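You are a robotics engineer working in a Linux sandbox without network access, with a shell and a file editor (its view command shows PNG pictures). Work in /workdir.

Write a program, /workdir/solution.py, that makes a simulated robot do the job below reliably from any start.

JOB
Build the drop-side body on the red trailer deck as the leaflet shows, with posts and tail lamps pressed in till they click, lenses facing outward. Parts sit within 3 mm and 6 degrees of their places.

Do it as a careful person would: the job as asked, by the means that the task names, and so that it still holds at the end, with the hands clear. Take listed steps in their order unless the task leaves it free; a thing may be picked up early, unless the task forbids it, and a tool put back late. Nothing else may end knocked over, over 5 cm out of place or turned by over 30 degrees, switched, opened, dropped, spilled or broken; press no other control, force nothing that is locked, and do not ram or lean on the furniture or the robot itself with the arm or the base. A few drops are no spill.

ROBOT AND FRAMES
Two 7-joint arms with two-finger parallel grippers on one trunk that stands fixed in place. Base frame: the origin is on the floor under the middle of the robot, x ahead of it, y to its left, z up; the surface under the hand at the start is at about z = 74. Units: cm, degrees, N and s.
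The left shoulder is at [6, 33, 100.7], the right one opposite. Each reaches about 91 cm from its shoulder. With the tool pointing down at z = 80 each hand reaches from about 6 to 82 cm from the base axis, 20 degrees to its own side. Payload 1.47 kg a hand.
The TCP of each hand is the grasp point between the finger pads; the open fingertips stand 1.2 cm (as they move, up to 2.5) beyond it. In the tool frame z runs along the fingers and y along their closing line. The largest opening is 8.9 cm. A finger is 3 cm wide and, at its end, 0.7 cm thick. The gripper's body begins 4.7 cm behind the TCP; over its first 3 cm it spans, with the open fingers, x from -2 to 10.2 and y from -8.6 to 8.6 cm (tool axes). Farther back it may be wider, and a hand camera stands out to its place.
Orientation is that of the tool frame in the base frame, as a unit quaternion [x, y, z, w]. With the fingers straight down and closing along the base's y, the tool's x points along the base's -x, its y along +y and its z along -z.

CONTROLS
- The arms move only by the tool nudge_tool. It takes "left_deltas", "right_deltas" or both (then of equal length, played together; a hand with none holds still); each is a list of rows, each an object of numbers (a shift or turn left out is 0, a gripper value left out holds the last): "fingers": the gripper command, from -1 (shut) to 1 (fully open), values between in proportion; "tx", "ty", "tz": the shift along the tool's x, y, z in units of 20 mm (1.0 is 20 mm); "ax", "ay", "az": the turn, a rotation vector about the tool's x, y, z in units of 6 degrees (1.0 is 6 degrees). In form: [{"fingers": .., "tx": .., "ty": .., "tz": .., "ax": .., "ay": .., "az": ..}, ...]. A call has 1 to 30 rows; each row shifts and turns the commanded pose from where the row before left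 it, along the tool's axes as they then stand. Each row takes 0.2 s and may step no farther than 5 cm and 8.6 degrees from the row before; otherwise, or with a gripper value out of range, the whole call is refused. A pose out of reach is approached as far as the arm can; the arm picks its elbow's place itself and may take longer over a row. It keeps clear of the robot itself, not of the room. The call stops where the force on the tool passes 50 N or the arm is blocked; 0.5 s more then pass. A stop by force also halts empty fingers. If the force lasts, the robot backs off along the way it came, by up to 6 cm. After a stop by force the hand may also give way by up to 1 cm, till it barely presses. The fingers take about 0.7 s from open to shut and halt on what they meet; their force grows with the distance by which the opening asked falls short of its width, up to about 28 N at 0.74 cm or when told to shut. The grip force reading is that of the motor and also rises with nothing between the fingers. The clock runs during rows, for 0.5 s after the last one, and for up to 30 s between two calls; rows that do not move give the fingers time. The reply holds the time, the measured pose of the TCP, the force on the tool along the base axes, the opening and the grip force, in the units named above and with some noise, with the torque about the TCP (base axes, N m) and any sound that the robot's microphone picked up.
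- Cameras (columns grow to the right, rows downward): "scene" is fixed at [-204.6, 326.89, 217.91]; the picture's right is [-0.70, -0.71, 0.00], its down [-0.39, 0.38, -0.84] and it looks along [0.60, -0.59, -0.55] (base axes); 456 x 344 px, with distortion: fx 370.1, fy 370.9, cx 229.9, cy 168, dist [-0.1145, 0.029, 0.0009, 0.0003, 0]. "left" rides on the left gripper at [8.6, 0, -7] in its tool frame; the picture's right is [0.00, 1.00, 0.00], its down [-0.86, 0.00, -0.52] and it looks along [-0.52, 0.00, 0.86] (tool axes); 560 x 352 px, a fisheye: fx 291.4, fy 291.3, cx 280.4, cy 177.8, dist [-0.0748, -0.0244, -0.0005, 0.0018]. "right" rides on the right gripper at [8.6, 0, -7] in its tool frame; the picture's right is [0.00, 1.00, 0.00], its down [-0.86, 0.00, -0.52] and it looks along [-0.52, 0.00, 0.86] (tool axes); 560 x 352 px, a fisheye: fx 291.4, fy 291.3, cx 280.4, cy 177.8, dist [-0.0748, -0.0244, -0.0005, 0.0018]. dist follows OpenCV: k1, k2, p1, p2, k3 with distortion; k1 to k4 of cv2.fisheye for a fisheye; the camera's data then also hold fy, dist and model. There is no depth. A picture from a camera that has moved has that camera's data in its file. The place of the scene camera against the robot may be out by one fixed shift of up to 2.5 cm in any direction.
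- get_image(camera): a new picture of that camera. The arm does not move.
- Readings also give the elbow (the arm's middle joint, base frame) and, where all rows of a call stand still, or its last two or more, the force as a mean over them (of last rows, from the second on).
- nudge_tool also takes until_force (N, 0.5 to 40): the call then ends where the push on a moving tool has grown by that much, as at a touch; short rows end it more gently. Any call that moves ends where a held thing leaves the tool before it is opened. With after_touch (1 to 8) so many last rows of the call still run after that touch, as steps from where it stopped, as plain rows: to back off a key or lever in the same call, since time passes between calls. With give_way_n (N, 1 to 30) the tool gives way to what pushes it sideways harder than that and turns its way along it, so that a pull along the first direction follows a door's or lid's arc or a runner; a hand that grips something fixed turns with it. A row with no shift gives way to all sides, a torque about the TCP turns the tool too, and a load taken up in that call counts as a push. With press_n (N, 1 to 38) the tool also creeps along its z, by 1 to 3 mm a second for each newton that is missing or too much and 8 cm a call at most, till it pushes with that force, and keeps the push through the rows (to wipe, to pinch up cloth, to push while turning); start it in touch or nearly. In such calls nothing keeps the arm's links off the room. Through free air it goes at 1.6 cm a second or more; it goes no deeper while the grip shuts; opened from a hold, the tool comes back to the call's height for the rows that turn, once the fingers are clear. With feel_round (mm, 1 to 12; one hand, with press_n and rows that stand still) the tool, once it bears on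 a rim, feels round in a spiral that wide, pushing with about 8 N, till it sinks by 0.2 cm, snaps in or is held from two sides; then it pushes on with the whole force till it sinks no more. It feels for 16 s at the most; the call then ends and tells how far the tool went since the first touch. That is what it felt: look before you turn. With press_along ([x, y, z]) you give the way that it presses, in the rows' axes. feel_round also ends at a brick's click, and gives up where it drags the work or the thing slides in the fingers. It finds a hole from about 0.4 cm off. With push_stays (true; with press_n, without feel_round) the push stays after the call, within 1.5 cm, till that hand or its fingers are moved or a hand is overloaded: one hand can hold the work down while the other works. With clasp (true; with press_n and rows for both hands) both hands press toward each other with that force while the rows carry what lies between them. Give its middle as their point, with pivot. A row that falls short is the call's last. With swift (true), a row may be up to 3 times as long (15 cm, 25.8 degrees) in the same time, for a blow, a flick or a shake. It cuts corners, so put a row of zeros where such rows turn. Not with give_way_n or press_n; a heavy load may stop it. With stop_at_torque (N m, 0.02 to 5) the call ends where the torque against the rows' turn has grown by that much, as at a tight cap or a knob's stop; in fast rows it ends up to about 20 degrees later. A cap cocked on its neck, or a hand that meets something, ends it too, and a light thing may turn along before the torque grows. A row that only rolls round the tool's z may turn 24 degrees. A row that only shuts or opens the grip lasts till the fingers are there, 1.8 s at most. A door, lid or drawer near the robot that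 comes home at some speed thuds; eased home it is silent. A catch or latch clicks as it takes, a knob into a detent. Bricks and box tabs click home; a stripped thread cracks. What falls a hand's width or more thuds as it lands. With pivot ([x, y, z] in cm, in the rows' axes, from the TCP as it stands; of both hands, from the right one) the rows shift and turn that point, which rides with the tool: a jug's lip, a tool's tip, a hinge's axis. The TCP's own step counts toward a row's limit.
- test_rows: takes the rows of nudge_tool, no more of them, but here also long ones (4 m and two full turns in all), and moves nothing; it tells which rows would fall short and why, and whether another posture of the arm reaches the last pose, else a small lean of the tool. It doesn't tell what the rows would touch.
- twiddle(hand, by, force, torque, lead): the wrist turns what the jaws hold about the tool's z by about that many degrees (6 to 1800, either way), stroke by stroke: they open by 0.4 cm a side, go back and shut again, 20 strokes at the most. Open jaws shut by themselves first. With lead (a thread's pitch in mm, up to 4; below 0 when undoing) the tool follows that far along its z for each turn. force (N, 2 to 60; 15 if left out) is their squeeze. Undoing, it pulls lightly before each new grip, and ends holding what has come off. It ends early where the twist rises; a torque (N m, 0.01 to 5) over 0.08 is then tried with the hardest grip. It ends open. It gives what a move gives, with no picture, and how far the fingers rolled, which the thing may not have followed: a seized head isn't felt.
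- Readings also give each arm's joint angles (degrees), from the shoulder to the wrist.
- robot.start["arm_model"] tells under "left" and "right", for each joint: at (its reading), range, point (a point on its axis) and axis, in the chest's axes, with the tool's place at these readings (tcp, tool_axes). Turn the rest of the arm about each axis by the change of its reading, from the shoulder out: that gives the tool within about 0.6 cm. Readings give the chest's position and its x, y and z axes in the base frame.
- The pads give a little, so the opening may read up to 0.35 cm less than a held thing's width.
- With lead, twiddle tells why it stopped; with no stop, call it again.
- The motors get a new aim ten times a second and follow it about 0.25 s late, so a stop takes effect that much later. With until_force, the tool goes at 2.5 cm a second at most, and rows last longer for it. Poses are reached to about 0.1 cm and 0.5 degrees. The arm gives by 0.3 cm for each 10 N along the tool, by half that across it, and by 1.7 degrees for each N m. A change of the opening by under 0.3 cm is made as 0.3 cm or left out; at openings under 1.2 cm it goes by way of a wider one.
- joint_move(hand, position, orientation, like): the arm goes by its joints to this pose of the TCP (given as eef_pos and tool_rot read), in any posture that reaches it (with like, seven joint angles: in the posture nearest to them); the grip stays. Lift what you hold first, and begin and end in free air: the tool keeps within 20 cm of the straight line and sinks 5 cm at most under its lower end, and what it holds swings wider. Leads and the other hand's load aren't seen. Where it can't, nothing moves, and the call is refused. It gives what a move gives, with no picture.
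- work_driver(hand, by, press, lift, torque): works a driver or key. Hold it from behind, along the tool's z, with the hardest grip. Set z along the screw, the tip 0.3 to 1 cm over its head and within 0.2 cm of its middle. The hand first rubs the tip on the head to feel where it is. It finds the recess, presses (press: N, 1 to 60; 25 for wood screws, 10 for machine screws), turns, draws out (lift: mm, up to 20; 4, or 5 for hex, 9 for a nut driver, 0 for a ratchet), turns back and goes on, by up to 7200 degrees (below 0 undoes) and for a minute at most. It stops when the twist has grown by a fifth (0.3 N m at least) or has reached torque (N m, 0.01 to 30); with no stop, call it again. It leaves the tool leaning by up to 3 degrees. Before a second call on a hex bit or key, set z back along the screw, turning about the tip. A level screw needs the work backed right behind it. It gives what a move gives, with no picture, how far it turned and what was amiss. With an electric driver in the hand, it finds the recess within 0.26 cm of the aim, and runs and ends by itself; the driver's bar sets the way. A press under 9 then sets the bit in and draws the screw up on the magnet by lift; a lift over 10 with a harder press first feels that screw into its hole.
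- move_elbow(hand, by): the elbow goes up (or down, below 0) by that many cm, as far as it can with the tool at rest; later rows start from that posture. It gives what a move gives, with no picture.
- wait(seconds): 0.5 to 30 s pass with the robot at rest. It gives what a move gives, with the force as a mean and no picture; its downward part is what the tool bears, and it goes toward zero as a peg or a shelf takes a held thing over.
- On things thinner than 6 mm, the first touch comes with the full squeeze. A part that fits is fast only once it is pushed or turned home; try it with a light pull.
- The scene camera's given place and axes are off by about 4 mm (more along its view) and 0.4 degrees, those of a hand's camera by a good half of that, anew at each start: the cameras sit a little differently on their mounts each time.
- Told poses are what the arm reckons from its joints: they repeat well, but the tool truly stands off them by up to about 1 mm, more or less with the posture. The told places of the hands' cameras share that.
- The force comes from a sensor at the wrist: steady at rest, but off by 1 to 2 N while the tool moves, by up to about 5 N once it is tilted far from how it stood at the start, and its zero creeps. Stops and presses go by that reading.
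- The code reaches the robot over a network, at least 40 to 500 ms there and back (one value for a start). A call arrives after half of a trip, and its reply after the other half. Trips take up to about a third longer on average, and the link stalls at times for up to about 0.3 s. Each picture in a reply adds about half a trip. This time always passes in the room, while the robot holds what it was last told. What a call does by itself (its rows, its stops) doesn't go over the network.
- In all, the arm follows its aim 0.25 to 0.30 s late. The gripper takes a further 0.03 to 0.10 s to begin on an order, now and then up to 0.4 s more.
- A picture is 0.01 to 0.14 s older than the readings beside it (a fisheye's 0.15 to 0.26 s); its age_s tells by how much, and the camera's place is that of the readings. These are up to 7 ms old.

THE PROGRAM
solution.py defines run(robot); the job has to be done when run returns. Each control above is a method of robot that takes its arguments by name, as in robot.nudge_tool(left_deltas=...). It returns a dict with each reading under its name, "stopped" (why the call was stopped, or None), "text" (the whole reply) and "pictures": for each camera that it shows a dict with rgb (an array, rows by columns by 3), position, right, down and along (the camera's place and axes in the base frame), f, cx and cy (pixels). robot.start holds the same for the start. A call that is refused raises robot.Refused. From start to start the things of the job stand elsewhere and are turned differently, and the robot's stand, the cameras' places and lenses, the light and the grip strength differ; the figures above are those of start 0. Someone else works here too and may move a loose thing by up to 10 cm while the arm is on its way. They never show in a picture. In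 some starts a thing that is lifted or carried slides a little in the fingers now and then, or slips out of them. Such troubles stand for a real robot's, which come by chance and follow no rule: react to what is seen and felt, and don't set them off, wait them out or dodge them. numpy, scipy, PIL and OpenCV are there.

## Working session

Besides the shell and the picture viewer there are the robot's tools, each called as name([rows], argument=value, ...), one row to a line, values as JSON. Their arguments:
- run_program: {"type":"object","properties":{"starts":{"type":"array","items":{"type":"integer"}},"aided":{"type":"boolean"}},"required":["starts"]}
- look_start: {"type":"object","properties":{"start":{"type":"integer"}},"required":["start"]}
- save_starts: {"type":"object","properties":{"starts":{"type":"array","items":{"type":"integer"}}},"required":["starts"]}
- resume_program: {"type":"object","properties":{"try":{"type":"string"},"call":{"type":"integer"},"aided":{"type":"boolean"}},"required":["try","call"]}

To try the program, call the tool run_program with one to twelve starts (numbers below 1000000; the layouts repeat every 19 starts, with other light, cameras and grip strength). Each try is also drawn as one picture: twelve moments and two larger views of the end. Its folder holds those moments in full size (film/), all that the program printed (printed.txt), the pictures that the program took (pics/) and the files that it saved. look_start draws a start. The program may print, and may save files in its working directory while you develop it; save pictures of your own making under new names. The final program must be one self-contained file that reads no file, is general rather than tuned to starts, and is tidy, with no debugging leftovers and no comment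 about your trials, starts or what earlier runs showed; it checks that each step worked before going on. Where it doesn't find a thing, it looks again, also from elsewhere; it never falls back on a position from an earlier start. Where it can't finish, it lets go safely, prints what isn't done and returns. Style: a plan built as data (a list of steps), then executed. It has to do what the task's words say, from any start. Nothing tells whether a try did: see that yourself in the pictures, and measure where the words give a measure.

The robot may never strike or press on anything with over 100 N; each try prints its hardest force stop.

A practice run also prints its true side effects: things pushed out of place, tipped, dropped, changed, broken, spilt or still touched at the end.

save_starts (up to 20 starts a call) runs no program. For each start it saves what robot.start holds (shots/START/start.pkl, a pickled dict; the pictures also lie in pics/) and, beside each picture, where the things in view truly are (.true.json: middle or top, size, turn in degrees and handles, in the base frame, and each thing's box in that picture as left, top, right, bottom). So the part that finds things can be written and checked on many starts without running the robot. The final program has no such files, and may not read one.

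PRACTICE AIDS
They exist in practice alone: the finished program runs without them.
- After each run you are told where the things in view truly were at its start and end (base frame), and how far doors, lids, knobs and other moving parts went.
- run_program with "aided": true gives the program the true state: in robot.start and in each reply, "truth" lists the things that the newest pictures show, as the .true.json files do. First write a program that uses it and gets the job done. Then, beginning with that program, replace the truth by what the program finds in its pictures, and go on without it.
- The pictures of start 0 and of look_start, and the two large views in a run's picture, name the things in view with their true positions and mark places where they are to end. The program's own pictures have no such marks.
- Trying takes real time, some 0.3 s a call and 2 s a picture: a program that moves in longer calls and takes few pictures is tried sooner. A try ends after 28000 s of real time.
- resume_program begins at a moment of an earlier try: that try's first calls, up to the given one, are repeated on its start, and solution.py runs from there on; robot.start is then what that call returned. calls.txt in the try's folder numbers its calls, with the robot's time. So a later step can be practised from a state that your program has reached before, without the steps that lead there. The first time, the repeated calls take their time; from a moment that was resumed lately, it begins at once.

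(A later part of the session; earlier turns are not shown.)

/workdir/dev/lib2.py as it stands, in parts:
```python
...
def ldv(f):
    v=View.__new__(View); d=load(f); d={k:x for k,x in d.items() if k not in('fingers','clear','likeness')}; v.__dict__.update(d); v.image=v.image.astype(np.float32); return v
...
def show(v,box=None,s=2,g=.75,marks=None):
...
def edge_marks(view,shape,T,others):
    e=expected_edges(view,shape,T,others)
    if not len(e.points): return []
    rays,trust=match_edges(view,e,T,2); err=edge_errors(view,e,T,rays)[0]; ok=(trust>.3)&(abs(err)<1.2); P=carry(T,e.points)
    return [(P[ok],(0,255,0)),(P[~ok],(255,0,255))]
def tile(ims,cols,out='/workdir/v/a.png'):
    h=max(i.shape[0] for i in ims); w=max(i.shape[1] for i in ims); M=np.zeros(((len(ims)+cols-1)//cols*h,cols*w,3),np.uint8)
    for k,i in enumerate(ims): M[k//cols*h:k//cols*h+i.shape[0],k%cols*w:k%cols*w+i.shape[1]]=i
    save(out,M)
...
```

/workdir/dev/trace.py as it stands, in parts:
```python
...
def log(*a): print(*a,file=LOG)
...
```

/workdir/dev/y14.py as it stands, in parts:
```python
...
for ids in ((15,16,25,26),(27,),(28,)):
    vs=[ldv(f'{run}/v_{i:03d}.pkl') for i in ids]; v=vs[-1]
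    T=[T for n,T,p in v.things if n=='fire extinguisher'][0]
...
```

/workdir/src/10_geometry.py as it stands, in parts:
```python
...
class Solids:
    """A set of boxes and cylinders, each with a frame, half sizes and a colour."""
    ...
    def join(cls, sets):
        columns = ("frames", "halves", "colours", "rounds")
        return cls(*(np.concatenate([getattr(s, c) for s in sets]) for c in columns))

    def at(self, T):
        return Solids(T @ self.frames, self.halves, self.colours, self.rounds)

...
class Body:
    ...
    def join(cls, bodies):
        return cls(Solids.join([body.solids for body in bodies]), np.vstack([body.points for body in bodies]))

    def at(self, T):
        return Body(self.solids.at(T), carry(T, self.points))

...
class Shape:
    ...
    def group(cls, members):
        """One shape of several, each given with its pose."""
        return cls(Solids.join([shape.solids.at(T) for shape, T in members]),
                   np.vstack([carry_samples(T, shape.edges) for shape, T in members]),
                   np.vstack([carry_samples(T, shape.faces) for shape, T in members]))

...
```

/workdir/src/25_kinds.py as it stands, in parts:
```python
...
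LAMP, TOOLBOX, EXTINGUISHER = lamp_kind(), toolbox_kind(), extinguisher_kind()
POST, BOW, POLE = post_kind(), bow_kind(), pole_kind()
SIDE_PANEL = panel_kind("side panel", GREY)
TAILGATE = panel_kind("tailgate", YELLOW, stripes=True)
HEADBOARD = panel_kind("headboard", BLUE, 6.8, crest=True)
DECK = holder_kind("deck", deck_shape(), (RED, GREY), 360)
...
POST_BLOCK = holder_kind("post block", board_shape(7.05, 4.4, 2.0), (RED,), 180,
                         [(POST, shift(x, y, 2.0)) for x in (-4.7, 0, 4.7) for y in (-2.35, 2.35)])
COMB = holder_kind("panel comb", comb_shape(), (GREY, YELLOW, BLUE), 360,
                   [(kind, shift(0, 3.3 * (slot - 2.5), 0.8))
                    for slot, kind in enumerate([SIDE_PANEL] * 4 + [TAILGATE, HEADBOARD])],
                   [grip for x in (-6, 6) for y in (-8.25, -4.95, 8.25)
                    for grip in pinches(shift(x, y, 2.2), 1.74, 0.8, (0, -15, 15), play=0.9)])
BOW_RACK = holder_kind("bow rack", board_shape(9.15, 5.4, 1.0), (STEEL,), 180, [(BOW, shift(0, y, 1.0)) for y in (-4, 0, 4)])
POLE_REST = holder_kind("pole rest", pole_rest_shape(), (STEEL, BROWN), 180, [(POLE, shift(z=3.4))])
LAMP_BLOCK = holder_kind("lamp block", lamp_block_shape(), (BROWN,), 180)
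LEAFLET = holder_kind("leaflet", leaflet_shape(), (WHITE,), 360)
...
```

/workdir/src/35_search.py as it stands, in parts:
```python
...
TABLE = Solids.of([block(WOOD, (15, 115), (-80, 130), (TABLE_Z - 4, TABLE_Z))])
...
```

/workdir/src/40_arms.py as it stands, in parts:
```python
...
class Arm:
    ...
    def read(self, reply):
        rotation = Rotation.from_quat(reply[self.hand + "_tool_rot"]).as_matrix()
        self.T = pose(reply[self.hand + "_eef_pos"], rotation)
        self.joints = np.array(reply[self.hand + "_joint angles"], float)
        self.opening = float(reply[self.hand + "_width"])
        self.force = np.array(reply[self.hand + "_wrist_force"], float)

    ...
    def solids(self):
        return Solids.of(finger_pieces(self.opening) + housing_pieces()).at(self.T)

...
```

```bash
cd /workdir && cat > dev/lg.py <<'EOF'
import sys,glob,re
# compact log: one line per move
f=glob.glob(f'/workdir/runs/{sys.argv[1]}*/log.txt')[0]; L=open(f).read().split('\n'); out=[]; cur=''
a=int(sys.argv[2]) if len(sys.argv)>2 else 0; b=int(sys.argv[3]) if len(sys.argv)>3 else 1e9; call=0
def n(s): return s.replace('0.','.').replace('-.00','0').replace(' .00',' 0').replace('[.00','[0')
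for l in L:
    m=re.match(r'   #(\d+)',l)
    if m: call=int(m.group(1))
    if not a<=call<=b: continue
    if re.match(r'[A-Z]{3,} ',l) or l.startswith('Trace'):
        out.append(cur); cur=f'{call} '+re.sub(r' at \[(\d+)\.\d+ (-?\d+)\.\d+ .*',r'@\1,\2',l).replace(' lean ','/').replace(' left',' L').replace(' right',' R'); continue
    if 'resume at' in l: continue
    if m:
        if ' look ' in l: cur+=' <%s>'%l.split()[-1]; continue
        q=re.match(r'   #\d+ t\d+ (\w) (.*?) \[(.*?)\] e \[(.*?)\] ([\d.]+) F \[(.*?)\] w([\d.]+) (.*)',l); tag,tail=q.group(2),q.group(8).strip()
        tail=re.sub(r'stopped in row \d+ \(\w+\): ','',tail).replace('; cp is now the measured one','').replace('it sank and bears again, or is held from two sides','sank')
        F=[float(x) for x in q.group(6).split()]; e=[float(x) for x in q.group(4).split()]
        if tag=='fing0.0': cur+=' w'+q.group(7)+(' '+tail if tail else '')
        elif tail or 'FAIL' in tag or max(map(abs,F))>4 or max(map(abs,e))>.3: cur+=f" {tag.replace('slide ','')}:{n('['+q.group(4)+']')}"+(f'F{[round(x) for x in F]}' if max(map(abs,F))>4 else '')+(tail if tail!='UF' else '')
        continue
    l=l.strip()
    if l.startswith('fit'):
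        q=re.match(r'fit (.*?) \[(.*?)\] ([\d.]+) (\d+)',l); v=[float(x) for x in q.group(2).split()]
        cur+=' %s(%s %s|%s)'%(q.group(1).split()[-1][:4],n(' '.join('%.2f'%x for x in v[:3])),'%.1f'%max(v[3:],key=abs),q.group(3)[1:])
    elif l.startswith('inserted'): cur+=' IN'+n(l[13:]) if 'True' in l else ' NOTIN'+n(l[14:])
    else: cur+=' | '+l
out.append(cur); print('\n'.join(out))
EOF
python dev/lg.py 017 35 | cut -c1-420
```

```text
 w2.68
37 REST tail lamp L/15@45,3 <016> lamp(-.08 -.01 .02 0.1|.83) u2.5:[-.04 0 .45]
44 TAKE tail lamp L/0@45,3 <017> lamp(-.01 .23 0 0.1|.78) w3.40
51 OFFER tail lamp L/43@42,0 <018> lamp(0 -.01 -.05 -1.1|.64)
55 TAKE tail lamp R/47@42,0 <019> lamp(-.03 .12 0 0.6|.94) w3.40
63 SEAT tail lamp R/0@51,15 <020> lamp(-.05 0 .06 1.3|.67) deck(-.16 -.07 -.06 -0.1|.95) u5:[.02 -.02 1.53] p8:[.03 -.12 -.60]sank IN [.03 -.12 .33] u26:[0 .08 1.86]UF snap
73 TAKE tail lamp L/0@67,3 <021> lamp(-.09 .01 0 -1.1|.77) w3.40
80 OFFER tail lamp L/43@42,0 <022> lamp(-.03 0 -.05 -0.9|.61)
84 TAKE tail lamp R/47@42,0 <023> lamp(-.08 .08 0 -0.0|.69) w3.40
91 SEAT tail lamp R/0@40,15 <024> lamp(0 -.01 .08 1.4|.73) deck(.04 -.02 0 0.1|.85) u5:[-.01 -.03 1.56] p8:[-.02 -.16 -.63]sank IN [-.02 -.16 .33] u26:[.01 .15 1.66]UF snap
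101 TAKE fire extinguisher L/0@67,37 <025> exti(.07 -.06 0 -0.0|.60) w1.36
109 SEAT fire extinguisher L/0@39,-24 <026> exti(-.04 0 .03 -0.2|.70) deck(.29 .12 .04 -0.0|.88) u5:[-.06 -.05 1.26] p8:[-.16 .03 -.61]sank IN [-.16 .03 .04] <027> deck(0 -.02 .03 0.0|.90) exti(.03 -.06 0 0.1|.72) | misfit 0.07 0.1
119 TAKE toolbox L/15@53,32 <028> tool(.10 -.02 .01 0.4|.93) w5.72
126 SEAT toolbox L/15@46,-24 <029> tool(-.02 0 -.02 -0.3|.82) deck(.03 .01 .01 0.0|.83) u5:[-.03 -.05 1.33] p8:[-.15 -.06 -.73]F[0, 1, 9] IN [-.15 -.06 0] slide:[-.39 0 -.68] <030> deck(-.01 -.04 .02 -0.1|.81) tool(-.01 -.02 .07 -0.6|.71) | misfit 0.07 0.6
136 TAKE post R/0@70,-42 <031> bloc(-.13 -.30 .02 0.1|.75) post(.05 .01 -.01 -0.5|.78) w1.60
144 SEAT post R/0@52,-20 <032> post(-.07 0 .03 0.8|.62) deck(-.34 -.05 -.05 0.1|.97) u5:[-.01 .02 .73] IN [-.01 .02 .13] u26:[.07 .06 1.88]UF snap
153 TAKE post R/0@72,-39 <033> bloc(-.01 .07 .02 -0.3|.70) post(.08 .01 0 -0.2|.77) w1.60
159 SEAT post R/0@52,-4 <034> post(-.07 -.01 .02 -0.3|.62) deck(-.01 .03 -.01 -0.1|.94) u5:[.05 .01 1.73] p8:[.31 .05 -1.02]F[-11, 0, 9] IN [.31 .05 .11] u26:[.37 -.02 1.13]F[4, 3, -7]UF snap fing3.2:[.36 -.03 -.01] slide:[.16 .02 .32]
169 TAKE post R/0@73,-45 <035> bloc(.09 -.08 .01 0.4|.74) post(.04 -.01 -.01 -0.5|.83) w1.64
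175 SEAT post R/0@36,-4 <036> post(-.08 .01 .05 0.3|.48) deck(.06 -.01 .04 -0.0|.96) u5:[.04 .01 .76] IN [.04 .01 .16] u26:[.09 .01 1.88]UF snap
184 TAKE post R/0@74,-34 <037> bloc(.00 .16 .02 -0.4|.73) post(.07 .01 -.01 -0.7|.79) w1.60
190 SEAT post R/0@53,11 <038> post(-.06 -.01 .02 -0.1|.65) deck(-.03 .02 -.01 -0.0|.90) u5:[.10 0 .75] IN [.10 0 .15] u26:[.12 .02 1.90]UF snap
199 TAKE post R/15@76,-41 <039> bloc(.13 .04 .01 0.2|.75) post(-.06 0 0 -0.2|.74) w1.60
205 SEAT post R/15@37,11 <040> post(.03 .01 .12 0.5|.55) deck(.05 .02 -.01 -0.1|.91) u5:[-.01 .02 1.68] p8:[-.13 -.11 -1.04]sank snap IN [-.13 -.11 .05]
214 TAKE post R/15@78,-37 <041> bloc(-.10 .08 .01 -0.1|.87) post(0 -.04 -.01 -0.4|.78) w1.60
220 SEAT post R/15@36,-19 <042> post(0 .01 .09 1.3|.62) deck(.05 -.07 0 0.2|.92) u5:[0 .03 1.81] p8:[.09 .12 -.96]sank IN [.09 .12 .24] u26:[-.06 -.03 1.87]UF snap
230 TAKE side panel L/0@59,20 <043> comb(-.07 .02 .04 0.2|.63) pane(-.05 -.01 0 0.3|.76) w0.56
238 SEAT side panel L/0@52,-12 <044> pane(-.14 -.01 .01 -0.4|.87) deck(.09 .14 -.04 -0.1|.89) u5:[.03 -.02 .73] IN [.03 -.02 .13] <045> deck(-.03 -.07 .03 -0.0|.81) pane(.03 -.09 0 -0.9|.62) | misfit 0.10 1.0
247 TAKE side panel L/0@63,20 <046> comb(0 -.01 0 -0.0|.60) pane(-.06 0 0 0.3|.76) w0.56
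253 SEAT side panel L/0@53,3 <047> pane(-.20 -.01 -.01 -0.3|.93) deck(-.01 .10 .01 0.1|.91) u5:[.07 -.02 .65] IN [.07 -.02 .05] <048> deck(.00 -.03 0 -0.0|.85) pane(-.01 -.10 0 -0.9|.63) | misfit 0.10 0.9
262 TAKE side panel L/0@66,20 <049> comb(.01 .05 -.01 -0.1|.58) pane(-.01 .01 0 0.3|.74) w0.56
268 SEAT side panel L/0@37,4 <050> pane(-.14 0 0 -0.2|.87) deck(.01 -.06 .06 -0.0|.83) u5:[.06 -.09 .58] IN [.06 -.09 -.02] <051> deck(.01 .05 -.02 -0.1|.83) pane(-.08 -.05 0 -1.1|.79) | misfit 0.10 1.1
277 TAKE side panel L/0@69,20 <052> comb(.01 .03 0 -0.1|.48) | TROUBLE the panel comb was not where it had been | FIND AGAIN panel comb <053> <054> <055> | search (7, 4, 6) 0.52 0.15 0.13 [68.34 20.60 73.89] -91
288 TAKE side panel L/0@69,20 <056> comb(-.07 -.04 0 -0.1|.45) | TROUBLE the panel comb was not where it had been | FIND AGAIN panel comb <057> <058> <059> | search (7, 4, 6) 0.56 0.16 0.13 [68.30 20.61 73.90] -91
300 TAKE side panel L/0@69,20 <060> comb(.01 -.09 .01 0.0|.49) | TROUBLE the panel comb was not where it had been | FIND AGAIN panel comb <061> <062> <063> | search (7, 4, 6) 0.52 0.12 0.11 [68.34 20.62 73.90] -91
312 TAKE side panel L/0@69,20 <064> comb(-.20 -.08 0 0.1|.51) pane(.03 .01 0 0.3|.70) w0.56
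319 SEAT side panel L/0@36,-11 <065> pane(-.13 0 -.05 -0.6|.68) deck(.00 -.09 .04 0.1|.84) u5:[.04 -.02 .56] IN [.04 -.02 -.04] <066> deck(.04 0 -.02 -0.0|.80) pane(-.02 .03 0 -1.0|.79) | misfit 0.04 1.0
328 TAKE tailgate L/0@73,20 <067> comb(.07 .05 -.01 -0.1|.52) tail(.01 .01 0 0.1|.80) w0.56
334 SEAT tailgate L/0@45,11 <068> tail(-.10 -.01 0 -1.2|.73) deck(-.01 .16 .03 0.1|.82) u5:[0 -.05 5.33] p8:[-.01 -.14 -4.80]sank IN [-.01 -.14 -.08] <069> deck(-.01 -.06 .03 -0.1|.80) tail(0 .01 .02 0.2|.94) | misfit 0.02 0.3
344 TAKE headboard L/15@76,20 <070> comb(-.02 -.10 0 -0.4|.37) | TROUBLE the panel comb was not where it had been | FIND AGAIN panel comb <071> <072> <073>
355 Traceback (most recent call last): | File "solution.py", line 2123, in run | try: _run(robot) | ~~~~^^^^^^^ | File "solution.py", line 2041, in run | builder.carry_out(step) | ~~~~~~~~~~~~~~~~~^^^^^^ | File "solution.py", line 2012, in carry_out | self.persist(partial(self.fit_part, step, [])) | ~~~~~~~~~~~~^^^^^^^^^^^^^^^^^^^^^^^^^^^^^^^^^^ | File "solution.py", line 1980, in persist | self.scout.find_again(thin
355 END real 603 cpu 50 mem 427 | 
```

```bash
cd /workdir/dev && cat > y15.py <<'EOF'
from lib2 import *
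KINDS={k.name:k for k in (DECK,COMB,POST_BLOCK,BOW_RACK,POLE_REST,LEAFLET,TOOLBOX,LAMP,EXTINGUISHER,LAMP_BLOCK,POST,BOW,POLE,SIDE_PANEL,TAILGATE,HEADBOARD)}
run='/workdir/runs/017_start3'; ims=[]
for i in (52,70,71,72):
    v=ldv(f'{run}/v_{i:03d}.pkl'); w=ldv(f'{run}/v_{min(i,70):03d}.pkl')
    T=[T for n,T,p in w.things if n=='panel comb'][0]; o=Solids.join([TABLE,v.fingers]+[KINDS[n].shape.solids.at(t) for n,t,p in w.things if t is not T])
    ims.append(show(v,(100,60,460,300),2.2,marks=edge_marks(v,COMB.shape,T,o)))
tile(ims,2)
EOF
OMP_NUM_THREADS=1 python y15.py
```

```text
(no output)
```

View /workdir/v/a.png

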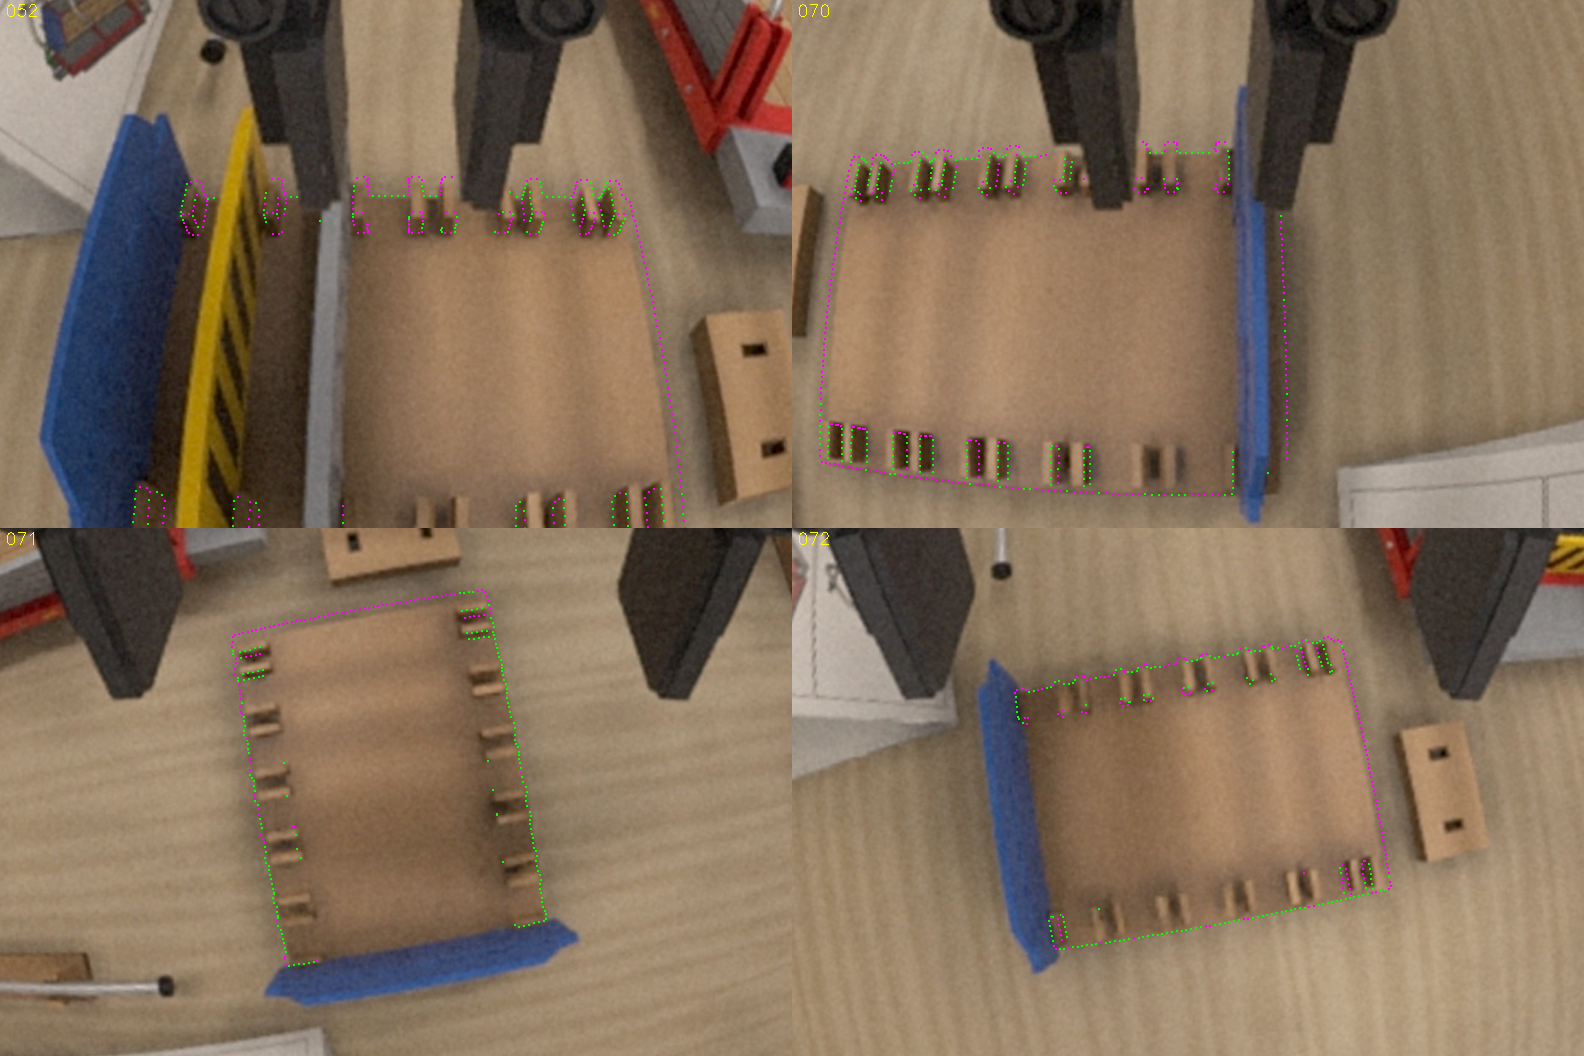

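```bash
cd /workdir; ls; wc -l src/*; cat build.sh; cat src/10_geometry.py src/20_shapes.py
```

```text
__pycache__
build.sh
dev
mont.py
pics
runs
shots
solution.py
src
start0
v
   271 src/10_geometry.py
   143 src/20_shapes.py
   175 src/25_kinds.py
   253 src/30_vision.py
   203 src/35_search.py
    46 src/37_calibration.py
   174 src/40_arms.py
    76 src/50_bench.py
   196 src/60_routes.py
    63 src/62_travel.py
   199 src/65_scout.py
   248 src/70_builder.py
  2047 total
#!/bin/bash
# build.sh [extra dev files...]
cd /workdir; cat src/*.py "$@" > solution.py; python -m py_compile solution.py && wc -l solution.py
"""Builds the drop-side body on the trailer deck, step by step as the leaflet shows.

Lengths are in cm, angles in degrees, forces in N.  A pose is a 4 x 4 matrix.
"""
import heapq
import itertools
from collections import defaultdict
from contextlib import suppress
from dataclasses import dataclass, replace
from functools import cached_property, lru_cache, partial

import cv2
import numpy as np
from scipy.spatial.transform import Rotation

HANDS = ("left", "right")
TABLE_Z = 74.0
UP = np.array([0.0, 0.0, 1.0])


# ---------------------------------------------------------------- poses

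def pose(position=(0, 0, 0), rotation=None):
    T = np.eye(4)
    T[:3, 3] = position
    if rotation is not None:
        T[:3, :3] = rotation
    return T


def shift(x=0.0, y=0.0, z=0.0):
    return pose((x, y, z))


def rotation_of(vector):
    """The rotation matrix of a rotation vector in degrees."""
    return cv2.Rodrigues(np.radians(np.asarray(vector, float)))[0]


def vector_of(rotation):
    """The rotation vector, in degrees, of a rotation matrix or a pose."""
    return Rotation.from_matrix(rotation[:3, :3]).as_rotvec(degrees=True)


def turn(x=0.0, y=0.0, z=0.0):
    return pose(rotation=rotation_of((x, y, z)))


def twist(six):
    return pose(six[:3], rotation_of(six[3:]))


def six_of(T):
    return np.r_[T[:3, 3], vector_of(T)]


def inverse(T):
    return pose(-T[:3, :3].T @ T[:3, 3], T[:3, :3].T)


def carry(T, points):
    return np.asarray(points, float) @ T[:3, :3].T + T[:3, 3]


def moved(T, by):
    """The pose T shifted along the base axes."""
    return pose(by) @ T


def unit(v):
    return v / (np.linalg.norm(v, axis=-1, keepdims=True) + 1e-12)


def distance(A, B):
    return float(np.linalg.norm(A[:3, 3] - B[:3, 3]))


def angle_between(A, B):
    cosine = (np.trace(A[:3, :3].T @ B[:3, :3]) - 1) / 2
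    return float(np.degrees(np.arccos(np.clip(cosine, -1, 1))))


def heading(T):
    return float(np.degrees(np.arctan2(T[1, 0], T[0, 0])))


def between(A, B, share):
    """The pose a share of the way from A to B."""
    rotation = A[:3, :3] @ rotation_of(share * vector_of(A[:3, :3].T @ B[:3, :3]))
    return pose(A[:3, 3] + share * (B[:3, 3] - A[:3, 3]), rotation)


# ---------------------------------------------------------------- solids

(WOOD, BROWN, RED, AMBER, YELLOW, GREEN, BLUE, GREY, WHITE, BLACK, HOLE, STEEL, ANY) = range(13)


def block(colour, x, y, z, frame=None):
    """A box between the given bounds; a single number stands for minus and plus that much."""
    bounds = np.array([(-b, b) if np.isscalar(b) else b for b in (x, y, z)], float)
    centre = pose(bounds.mean(axis=1))
    return (centre if frame is None else frame @ centre), np.ptp(bounds, axis=1) / 2, colour, False


def rod(colour, radius, z, frame=None):
    """A cylinder along the z axis of its frame."""
    return block(colour, radius, radius, z, frame)[:3] + (True,)


class Solids:
    """A set of boxes and cylinders, each with a frame, half sizes and a colour."""

    def __init__(self, frames, halves, colours, rounds):
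        self.frames, self.halves, self.colours, self.rounds = frames, halves, colours, rounds

    @classmethod
    def of(cls, pieces):
        return cls(*(np.array(column) for column in zip(*pieces)))

    @classmethod
    def join(cls, sets):
        columns = ("frames", "halves", "colours", "rounds")
        return cls(*(np.concatenate([getattr(s, c) for s in sets]) for c in columns))

    def at(self, T):
        return Solids(T @ self.frames, self.halves, self.colours, self.rounds)

    def subset(self, which):
        return Solids(self.frames[which], self.halves[which], self.colours[which], self.rounds[which])

    def gaps(self, points):
        """The signed distance of each point from each solid."""
        local = np.abs((points[None] - self.frames[:, None, :3, 3]) @ self.frames[:, :3, :3])
        if self.rounds.any():
            local[self.rounds, :, 0] = np.hypot(local[self.rounds, :, 0], local[self.rounds, :, 1])
            local[self.rounds, :, 1] = -1e3
        over = local - self.halves[:, None]
        outside = np.maximum(over, 0)
        return np.sqrt(np.einsum("ijk,ijk->ij", outside, outside)) + np.minimum(over.max(axis=2), 0)

    def meet(self, points, margin):
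        """Whether any of the points comes nearer than the margin to any of the solids."""
        extents = np.einsum("nij,nj->ni", np.abs(self.frames[:, :3, :3]), self.halves) + margin
        lows, highs = self.frames[:, :3, 3] - extents, self.frames[:, :3, 3] + extents
        near = ((highs > points.min(axis=0)) & (lows < points.max(axis=0))).all(axis=1)
        if not near.any():
            return False
        points = points[((points > lows[near].min(axis=0)) & (points < highs[near].max(axis=0))).all(axis=1)]
        return bool(len(points)) and bool((self.subset(near).gaps(points) < margin).any())

    def cast(self, origin, rays):
        """For each unit ray from the origin: the range, colour and normal of what it meets first."""
        offset = self.frames[:, :3, 3] - origin
        radius = np.linalg.norm(self.halves, axis=1)
        along = rays @ offset.T
        ray, solid = np.nonzero(((offset ** 2).sum(axis=1) - along ** 2 < radius ** 2) & (along > -radius))
        axes, half, is_round = self.frames[solid, :3, :3], self.halves[solid], self.rounds[solid]
        start = -np.einsum("nij,ni->nj", axes, offset[solid])
        way = np.einsum("nij,ni->nj", axes, rays[ray])
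        way[np.abs(way) < 1e-9] = 1e-9
        enter, leave = (-np.sign(way) * half - start) / way, (np.sign(way) * half - start) / way
        s, w = start[is_round, :2], way[is_round, :2]
        a, b = (w * w).sum(axis=1), (s * w).sum(axis=1)
        root = b * b - a * ((s * s).sum(axis=1) - half[is_round, 0] ** 2)
        spread = np.where(root > 0, np.sqrt(np.abs(root)), -1.0)
        enter[is_round, :2], leave[is_round, :2] = ((-b - spread) / a)[:, None], ((-b + spread) / a)[:, None]
        near = enter.max(axis=1)
        hits = np.nonzero((near < leave.min(axis=1)) & (near > 0))[0]
        hits = hits[np.argsort(-near[hits])]
        face = enter[hits].argmax(axis=1)
        normal = -np.sign(way[hits]) * np.eye(3)[face]
        curved = is_round[hits] & (face < 2)
        normal[curved] = unit((start[hits] + near[hits, None] * way[hits])[curved] * (1, 1, 0))
        ranges, colours, normals = np.full(len(rays), 1e4), np.full(len(rays), ANY), np.zeros((len(rays), 3))
        ranges[ray[hits]] = near[hits]
        colours[ray[hits]] = self.colours[solid[hits]]
        normals[ray[hits]] = np.einsum("nij,nj->ni", axes[hits], normal)
        return ranges, colours, normals


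@dataclass
class Body:
    """Solids with points on their edges, to test for clearance."""
    solids: Solids
    points: np.ndarray

    @classmethod
    def join(cls, bodies):
        return cls(Solids.join([body.solids for body in bodies]), np.vstack([body.points for body in bodies]))

    def at(self, T):
        return Body(self.solids.at(T), carry(T, self.points))

    def touches(self, other, margin=0.0):
        return other.solids.meet(self.points, margin) or self.solids.meet(other.points, margin)


def spaced(half, step):
    """The middles of equal pieces, about a step long, of the span from -half to half."""
    count = max(1, int(round(2 * half / step)))
    return (np.arange(count) + 0.5) * 2 * half / count - half


def sample_box(half, step):
    """Rows of point, direction and 0 for the edges; rows of point, normal and area for the faces."""
    edges, faces = [], []
    for a, b, c in ((0, 1, 2), (1, 2, 0), (2, 0, 1)):
        for along, sb, sc in itertools.product(spaced(half[a], step), (-1, 1), (-1, 1)):
            row = np.zeros(7)
            row[[a, b, c, 3 + a]] = along, sb * half[b], sc * half[c], 1
            edges.append(row)
        us, vs = spaced(half[b], 2.5 * step), spaced(half[c], 2.5 * step)
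        area = 4 * half[b] * half[c] / (len(us) * len(vs))
        for side, u, v in itertools.product((-1, 1), us, vs):
            row = np.zeros(7)
            row[[a, b, c, 3 + a, 6]] = side * half[a], u, v, side, area
            faces.append(row)
    return np.array(edges), np.array(faces)


def sample_rod(half, step):
    """As for a box, with -1 for the rims.  Points on the axis, with the radius, stand for the outline."""
    radius, length = half[0], half[2]
    edges = [(0, 0, z, 0, 0, 1, radius) for z in spaced(length, step)]
    edges += [(radius * np.cos(a), radius * np.sin(a), z, -np.sin(a), np.cos(a), 0, -1)
              for a in spaced(np.pi, min(step / radius, 0.6)) for z in (-length, length)]
    heights, around = spaced(length, 2.5 * step), spaced(np.pi, 0.8)
    area = 4 * np.pi * radius * length / (len(heights) * len(around))
    faces = [(radius * np.cos(a), radius * np.sin(a), z, np.cos(a), np.sin(a), 0, area)
             for a in around for z in heights]
    faces += [(ring * np.cos(a), ring * np.sin(a), z, 0, 0, np.sign(z), np.pi * radius ** 2 / len(around) / 2)
              for ring in (0.45 * radius, 0.87 * radius) for a in around for z in (-length, length)]
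    return np.array(edges, float), np.array(faces, float)


def carry_samples(T, rows):
    return np.c_[carry(T, rows[:, :3]), rows[:, 3:6] @ T[:3, :3].T, rows[:, 6:]]


class Shape:
    """The model of one thing: its solids, and points sampled along their edges and over their faces."""

    def __init__(self, solids, edges, faces):
        self.solids, self.edges, self.faces = solids, edges, faces
        self.edge_points, self.edge_ways, (self.edge_radii, self.edge_steps) = edges[:, :3], edges[:, 3:6], edges[:, 6:].T
        self.face_points, self.face_normals = faces[:, :3], faces[:, 3:6]
        self.face_areas, self.face_colours = faces[:, 6], faces[:, 7].astype(int)
        self.centre = (self.face_points.min(axis=0) + self.face_points.max(axis=0)) / 2

    @classmethod
    def of(cls, pieces, step):
        solids, edges, faces = Solids.of(pieces), [], []
        for frame, half, colour, is_round in pieces:
            edge, face = (carry_samples(frame, rows) for rows in (sample_rod if is_round else sample_box)(half, step))
            edges.append(np.c_[edge, np.full(len(edge), step)])
            faces.append(np.c_[face, np.full(len(face), colour)])
        edges, faces = np.vstack(edges), np.vstack(faces)
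        return cls(solids, edges[(solids.gaps(edges[:, :3]).min(axis=0) > -0.01) | (edges[:, 6] > 0)],
                   faces[solids.gaps(faces[:, :3] + 0.004 * faces[:, 3:6]).min(axis=0) > 0])

    @classmethod
    def group(cls, members):
        """One shape of several, each given with its pose."""
        return cls(Solids.join([shape.solids.at(T) for shape, T in members]),
                   np.vstack([carry_samples(T, shape.edges) for shape, T in members]),
                   np.vstack([carry_samples(T, shape.faces) for shape, T in members]))

    @cached_property
    def body(self):
        cells = np.unique(np.floor(self.edge_points / 0.45), axis=0, return_index=True)[1]
        return Body(self.solids, self.edge_points[cells])


# ---------------------------------------------------------------- the shapes of the kit

# The deck's frame lies in the middle of its top, with x toward the tail lamps.  Every part's frame
# lies where the part bears when it is fitted, with z up.  A holder's frame lies on the table.
DECK_HEIGHT = 4.6
POST_HEIGHT = 5.2
POCKET_DEPTH = 0.82
CRADLE_HEIGHT = 6.92
POST_HOLES = [(x, y) for x in (-16, 0, 16) for y in (-8, 8)]
LAMP_SLOTS = [(19.8, -5.5), (19.8, 5.5)]
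ALONG_X = turn(y=90)
BOTH_SIDES = (np.eye(4), turn(z=180))


def ledge_pieces():
    """The front ledge with its two pockets, and the rear one with its two slots."""
    rims = [((-22.18, -21.45), 7.0), ((-18.45, -17.05), 7.0), ((-21.45, -18.45), (-7.0, -5.32)),
            ((-21.45, -18.45), (0.52, 3.75)), ((-21.45, -18.45), (5.3, 7.0)),
            ((-21.45, -20.75), (3.75, 5.3)), ((-19.2, -18.45), (3.75, 5.3))]
    return ([block(GREY, x, y, (-POCKET_DEPTH, 0)) for x, y in rims]
            + [block(GREY, (-22.18, -17.05), 7.0, (-1.75, -POCKET_DEPTH)), block(GREY, (17.05, 21.18), 8.5, (-1.75, 0))]
            + [block(HOLE, 0.24, 0.55, (0, 0.012), shift(x, y)) for x, y in LAMP_SLOTS])


def deck_shape():
    return Shape.of([block(RED, 17.05, 9.08, (-1.75, 0)), block(WOOD, 15.2, 7.19, (0, 0.012)),
                     block(ANY, 16.0, 6.0, (-DECK_HEIGHT, -1.75))] + ledge_pieces()
                    + [block(HOLE, 0.49, 0.49, (0, 0.012), shift(x, y)) for x, y in POST_HOLES], 0.2)


def post_shape():
    ribs = [block(RED, 0.27, 0.27, (0, POST_HEIGHT), shift(x, y)) for x in (-0.53, 0.53) for y in (-0.53, 0.53)]
    return Shape.of(ribs + [block(RED, 0.38, 0.38, (0, POST_HEIGHT)), block(RED, 0.42, 0.42, (-1.1, 0)),
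                            block(RED, 0.33, 0.33, (-1.3, -1.1)), rod(STEEL, 0.25, (POST_HEIGHT, 6.2))], 0.12)


def panel_shape(colour, crest=False, stripes=False):
    pieces = [block(colour, 6.9, 0.3, (0, 4.6)), block(colour, 7.55, 0.2, (0, 4.6))]
    if crest:
        pieces.append(block(colour, 5.4, 0.3, (4.6, 6.8)))
        pieces += [block(colour, (-0.7, 0), 0.3, 1.3, side @ shift(6.15, 0, 5.7) @ turn(y=-34.3)) for side in BOTH_SIDES]
    if stripes:
        pieces.append(block(ANY, 6.4, 0.31, (0.5, 4.1)))
    return Shape.of(pieces, 0.2)


def bow_shape():
    outline = [(0, 6.65), (3.0, 6.5), (5.8, 6.1), (7.0, 5.6), (7.75, 4.7), (8.0, 3.6), (8.0, 1.3)]
    pieces = []
    for side in BOTH_SIDES:
        for (x0, z0), (x1, z1) in zip(outline, outline[1:]):
            slope = np.degrees(np.arctan2(z0 - z1, x1 - x0))
            pieces.append(block(STEEL, (-0.05, np.hypot(x1 - x0, z1 - z0) + 0.05), 0.5, 0.27,
                                side @ shift(x0, 0, z0) @ turn(y=slope)))
        pieces += [rod(STEEL, 0.7, (0, 1.3), side @ shift(8.0)), block(STEEL, (0.5, 0.75), 0.5, (6.85, 8.0), side)]
    return Shape.of(pieces, 0.15)


def pole_shape():
    return Shape.of([rod(STEEL, 0.45, 17.3, ALONG_X)]
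                    + [rod(BLACK, 0.6, (17.3, 17.8), side @ ALONG_X) for side in BOTH_SIDES], 0.2)


def lamp_shape():
    lenses = [block(colour, (0.5, 0.7), 0.48, (0.06, 1.56), shift(0, y))
              for colour, y in ((RED, -1.05), (AMBER, 0), (RED, 1.05))]
    return Shape.of(lenses + [block(BLACK, 0.5, 1.7, (0, 1.62)), block(BLACK, 0.19, 0.5, (-1.02, 0))], 0.1)


def toolbox_shape():
    latches = [block(ANY, 1.44, 0.27, (1.55, 2.7), shift(0, y)) for y in (-1.6, 1.6)]
    return Shape.of([block(GREEN, 1.33, 2.75, (0, 2.5)), block(GREEN, 1.39, 2.8, (2.5, 3.05))] + latches, 0.15)


def extinguisher_shape():
    return Shape.of([rod(RED, 0.66, (0, 1.3)), rod(STEEL, 0.67, (1.3, 2.43)), rod(RED, 0.66, (2.43, 3.1)),
                     rod(RED, 0.56, (3.1, 3.4)), rod(RED, 0.4, (3.4, 3.7)), rod(BLACK, 0.28, (3.7, 4.28))], 0.1)


def comb_shape():
    teeth = [block(BROWN, 0.8, 0.25, (0.8, 2.2), shift(x, 3.3 * slot + y))
             for x in (-6.0, 6.0) for slot in np.arange(6) - 2.5 for y in (-0.62, 0.62)]
    return Shape.of([block(BROWN, 7.0, 10.05, (0, 0.8))] + teeth, 0.25)


def pole_rest_shape():
    forks = [block(BROWN, 0.6, (0.5, 1.0), (2.95, 3.9), shift(x) @ side) for x in (-10, 10) for side in BOTH_SIDES]
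    return Shape.of([block(BROWN, 11.0, 1.5, (0, 0.6))] + forks
                    + [block(BROWN, 0.6, 1.0, (0.6, 2.95), shift(x)) for x in (-10, 10)], 0.25)


def board_shape(x, y, height):
    return Shape.of([block(BROWN, x, y, (0, height))], 0.25)


def lamp_block_shape():
    return Shape.of([block(BROWN, 1.98, 3.6, (0, 1.5))]
                    + [block(HOLE, 0.57, 0.3, (1.5, 1.512), shift(0, y)) for y in (-2, 2)], 0.2)


def leaflet_shape():
    return Shape.of([block(WHITE, (0, 0.3), 21.0, (0, 29.8), shift(z=0.6) @ turn(y=29)),
                     block(ANY, (0.4, 15.0), 15.0, (0, 0.3))], 0.6)


# ---------------------------------------------------------------- the gripper

WIDE_OPEN = 8.9
HALF_FINGER = 1.5
DOWN = turn(y=180)


def fingertip(opening):
    """How far the fingertips stand beyond the TCP."""
    return float(np.interp(opening, (2.7, 4.3, 5.8, 7.4, WIDE_OPEN), (2.5, 2.35, 2.1, 1.7, 1.2)))


def finger_pieces(opening, shut_to=None):
    """The fingers with their links and the palm; with shut_to, all the room that they sweep in shutting."""
    shut_to = opening if shut_to is None else shut_to
    tip, inner, outer = fingertip(shut_to), shut_to / 2, opening / 2
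    return ([block(BLACK, HALF_FINGER, (inner, outer + 0.7), (tip - 1.6, tip), side) for side in BOTH_SIDES]
            + [block(BLACK, HALF_FINGER, (inner, outer + 1.3), (tip - 4.4, tip - 1.6), side) for side in BOTH_SIDES]
            + [block(BLACK, 1.6, (inner + 0.3, outer + 2.8), (tip - 6.4, tip - 4.4), side) for side in BOTH_SIDES]
            + [block(BLACK, 2.0, outer + 4.3, (-9.0, tip - 6.4))])


def housing_pieces():
    """The gripper's housing, its camera and the wrist."""
    return [block(ANY, 3.6, 5.4, (-17.0, -7.0)), block(ANY, (-5.9, -3.0), 1.8, (-12.0, -7.8)),
            block(ANY, (3.0, 10.9), 2.4, (-10.6, -6.3)), rod(ANY, 4.8, (-30.0, -17.0))]


@lru_cache(maxsize=None)
def hand_body(opening, shut_to=None):
    """The room that a hand needs: itself with a margin that is narrow at the fingers and wider behind them."""
    pieces = finger_pieces(opening, shut_to) + housing_pieces()
    margins = [0.1] * 4 + [0.3] * 2 + [0.6] * (len(pieces) - 6)
    shape = Shape.of([(frame, half + margin, colour, is_round)
                      for (frame, half, colour, is_round), margin in zip(pieces, margins)], 1.0)
    return Body(shape.solids, np.vstack([shape.edge_points, shape.face_points]))
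```

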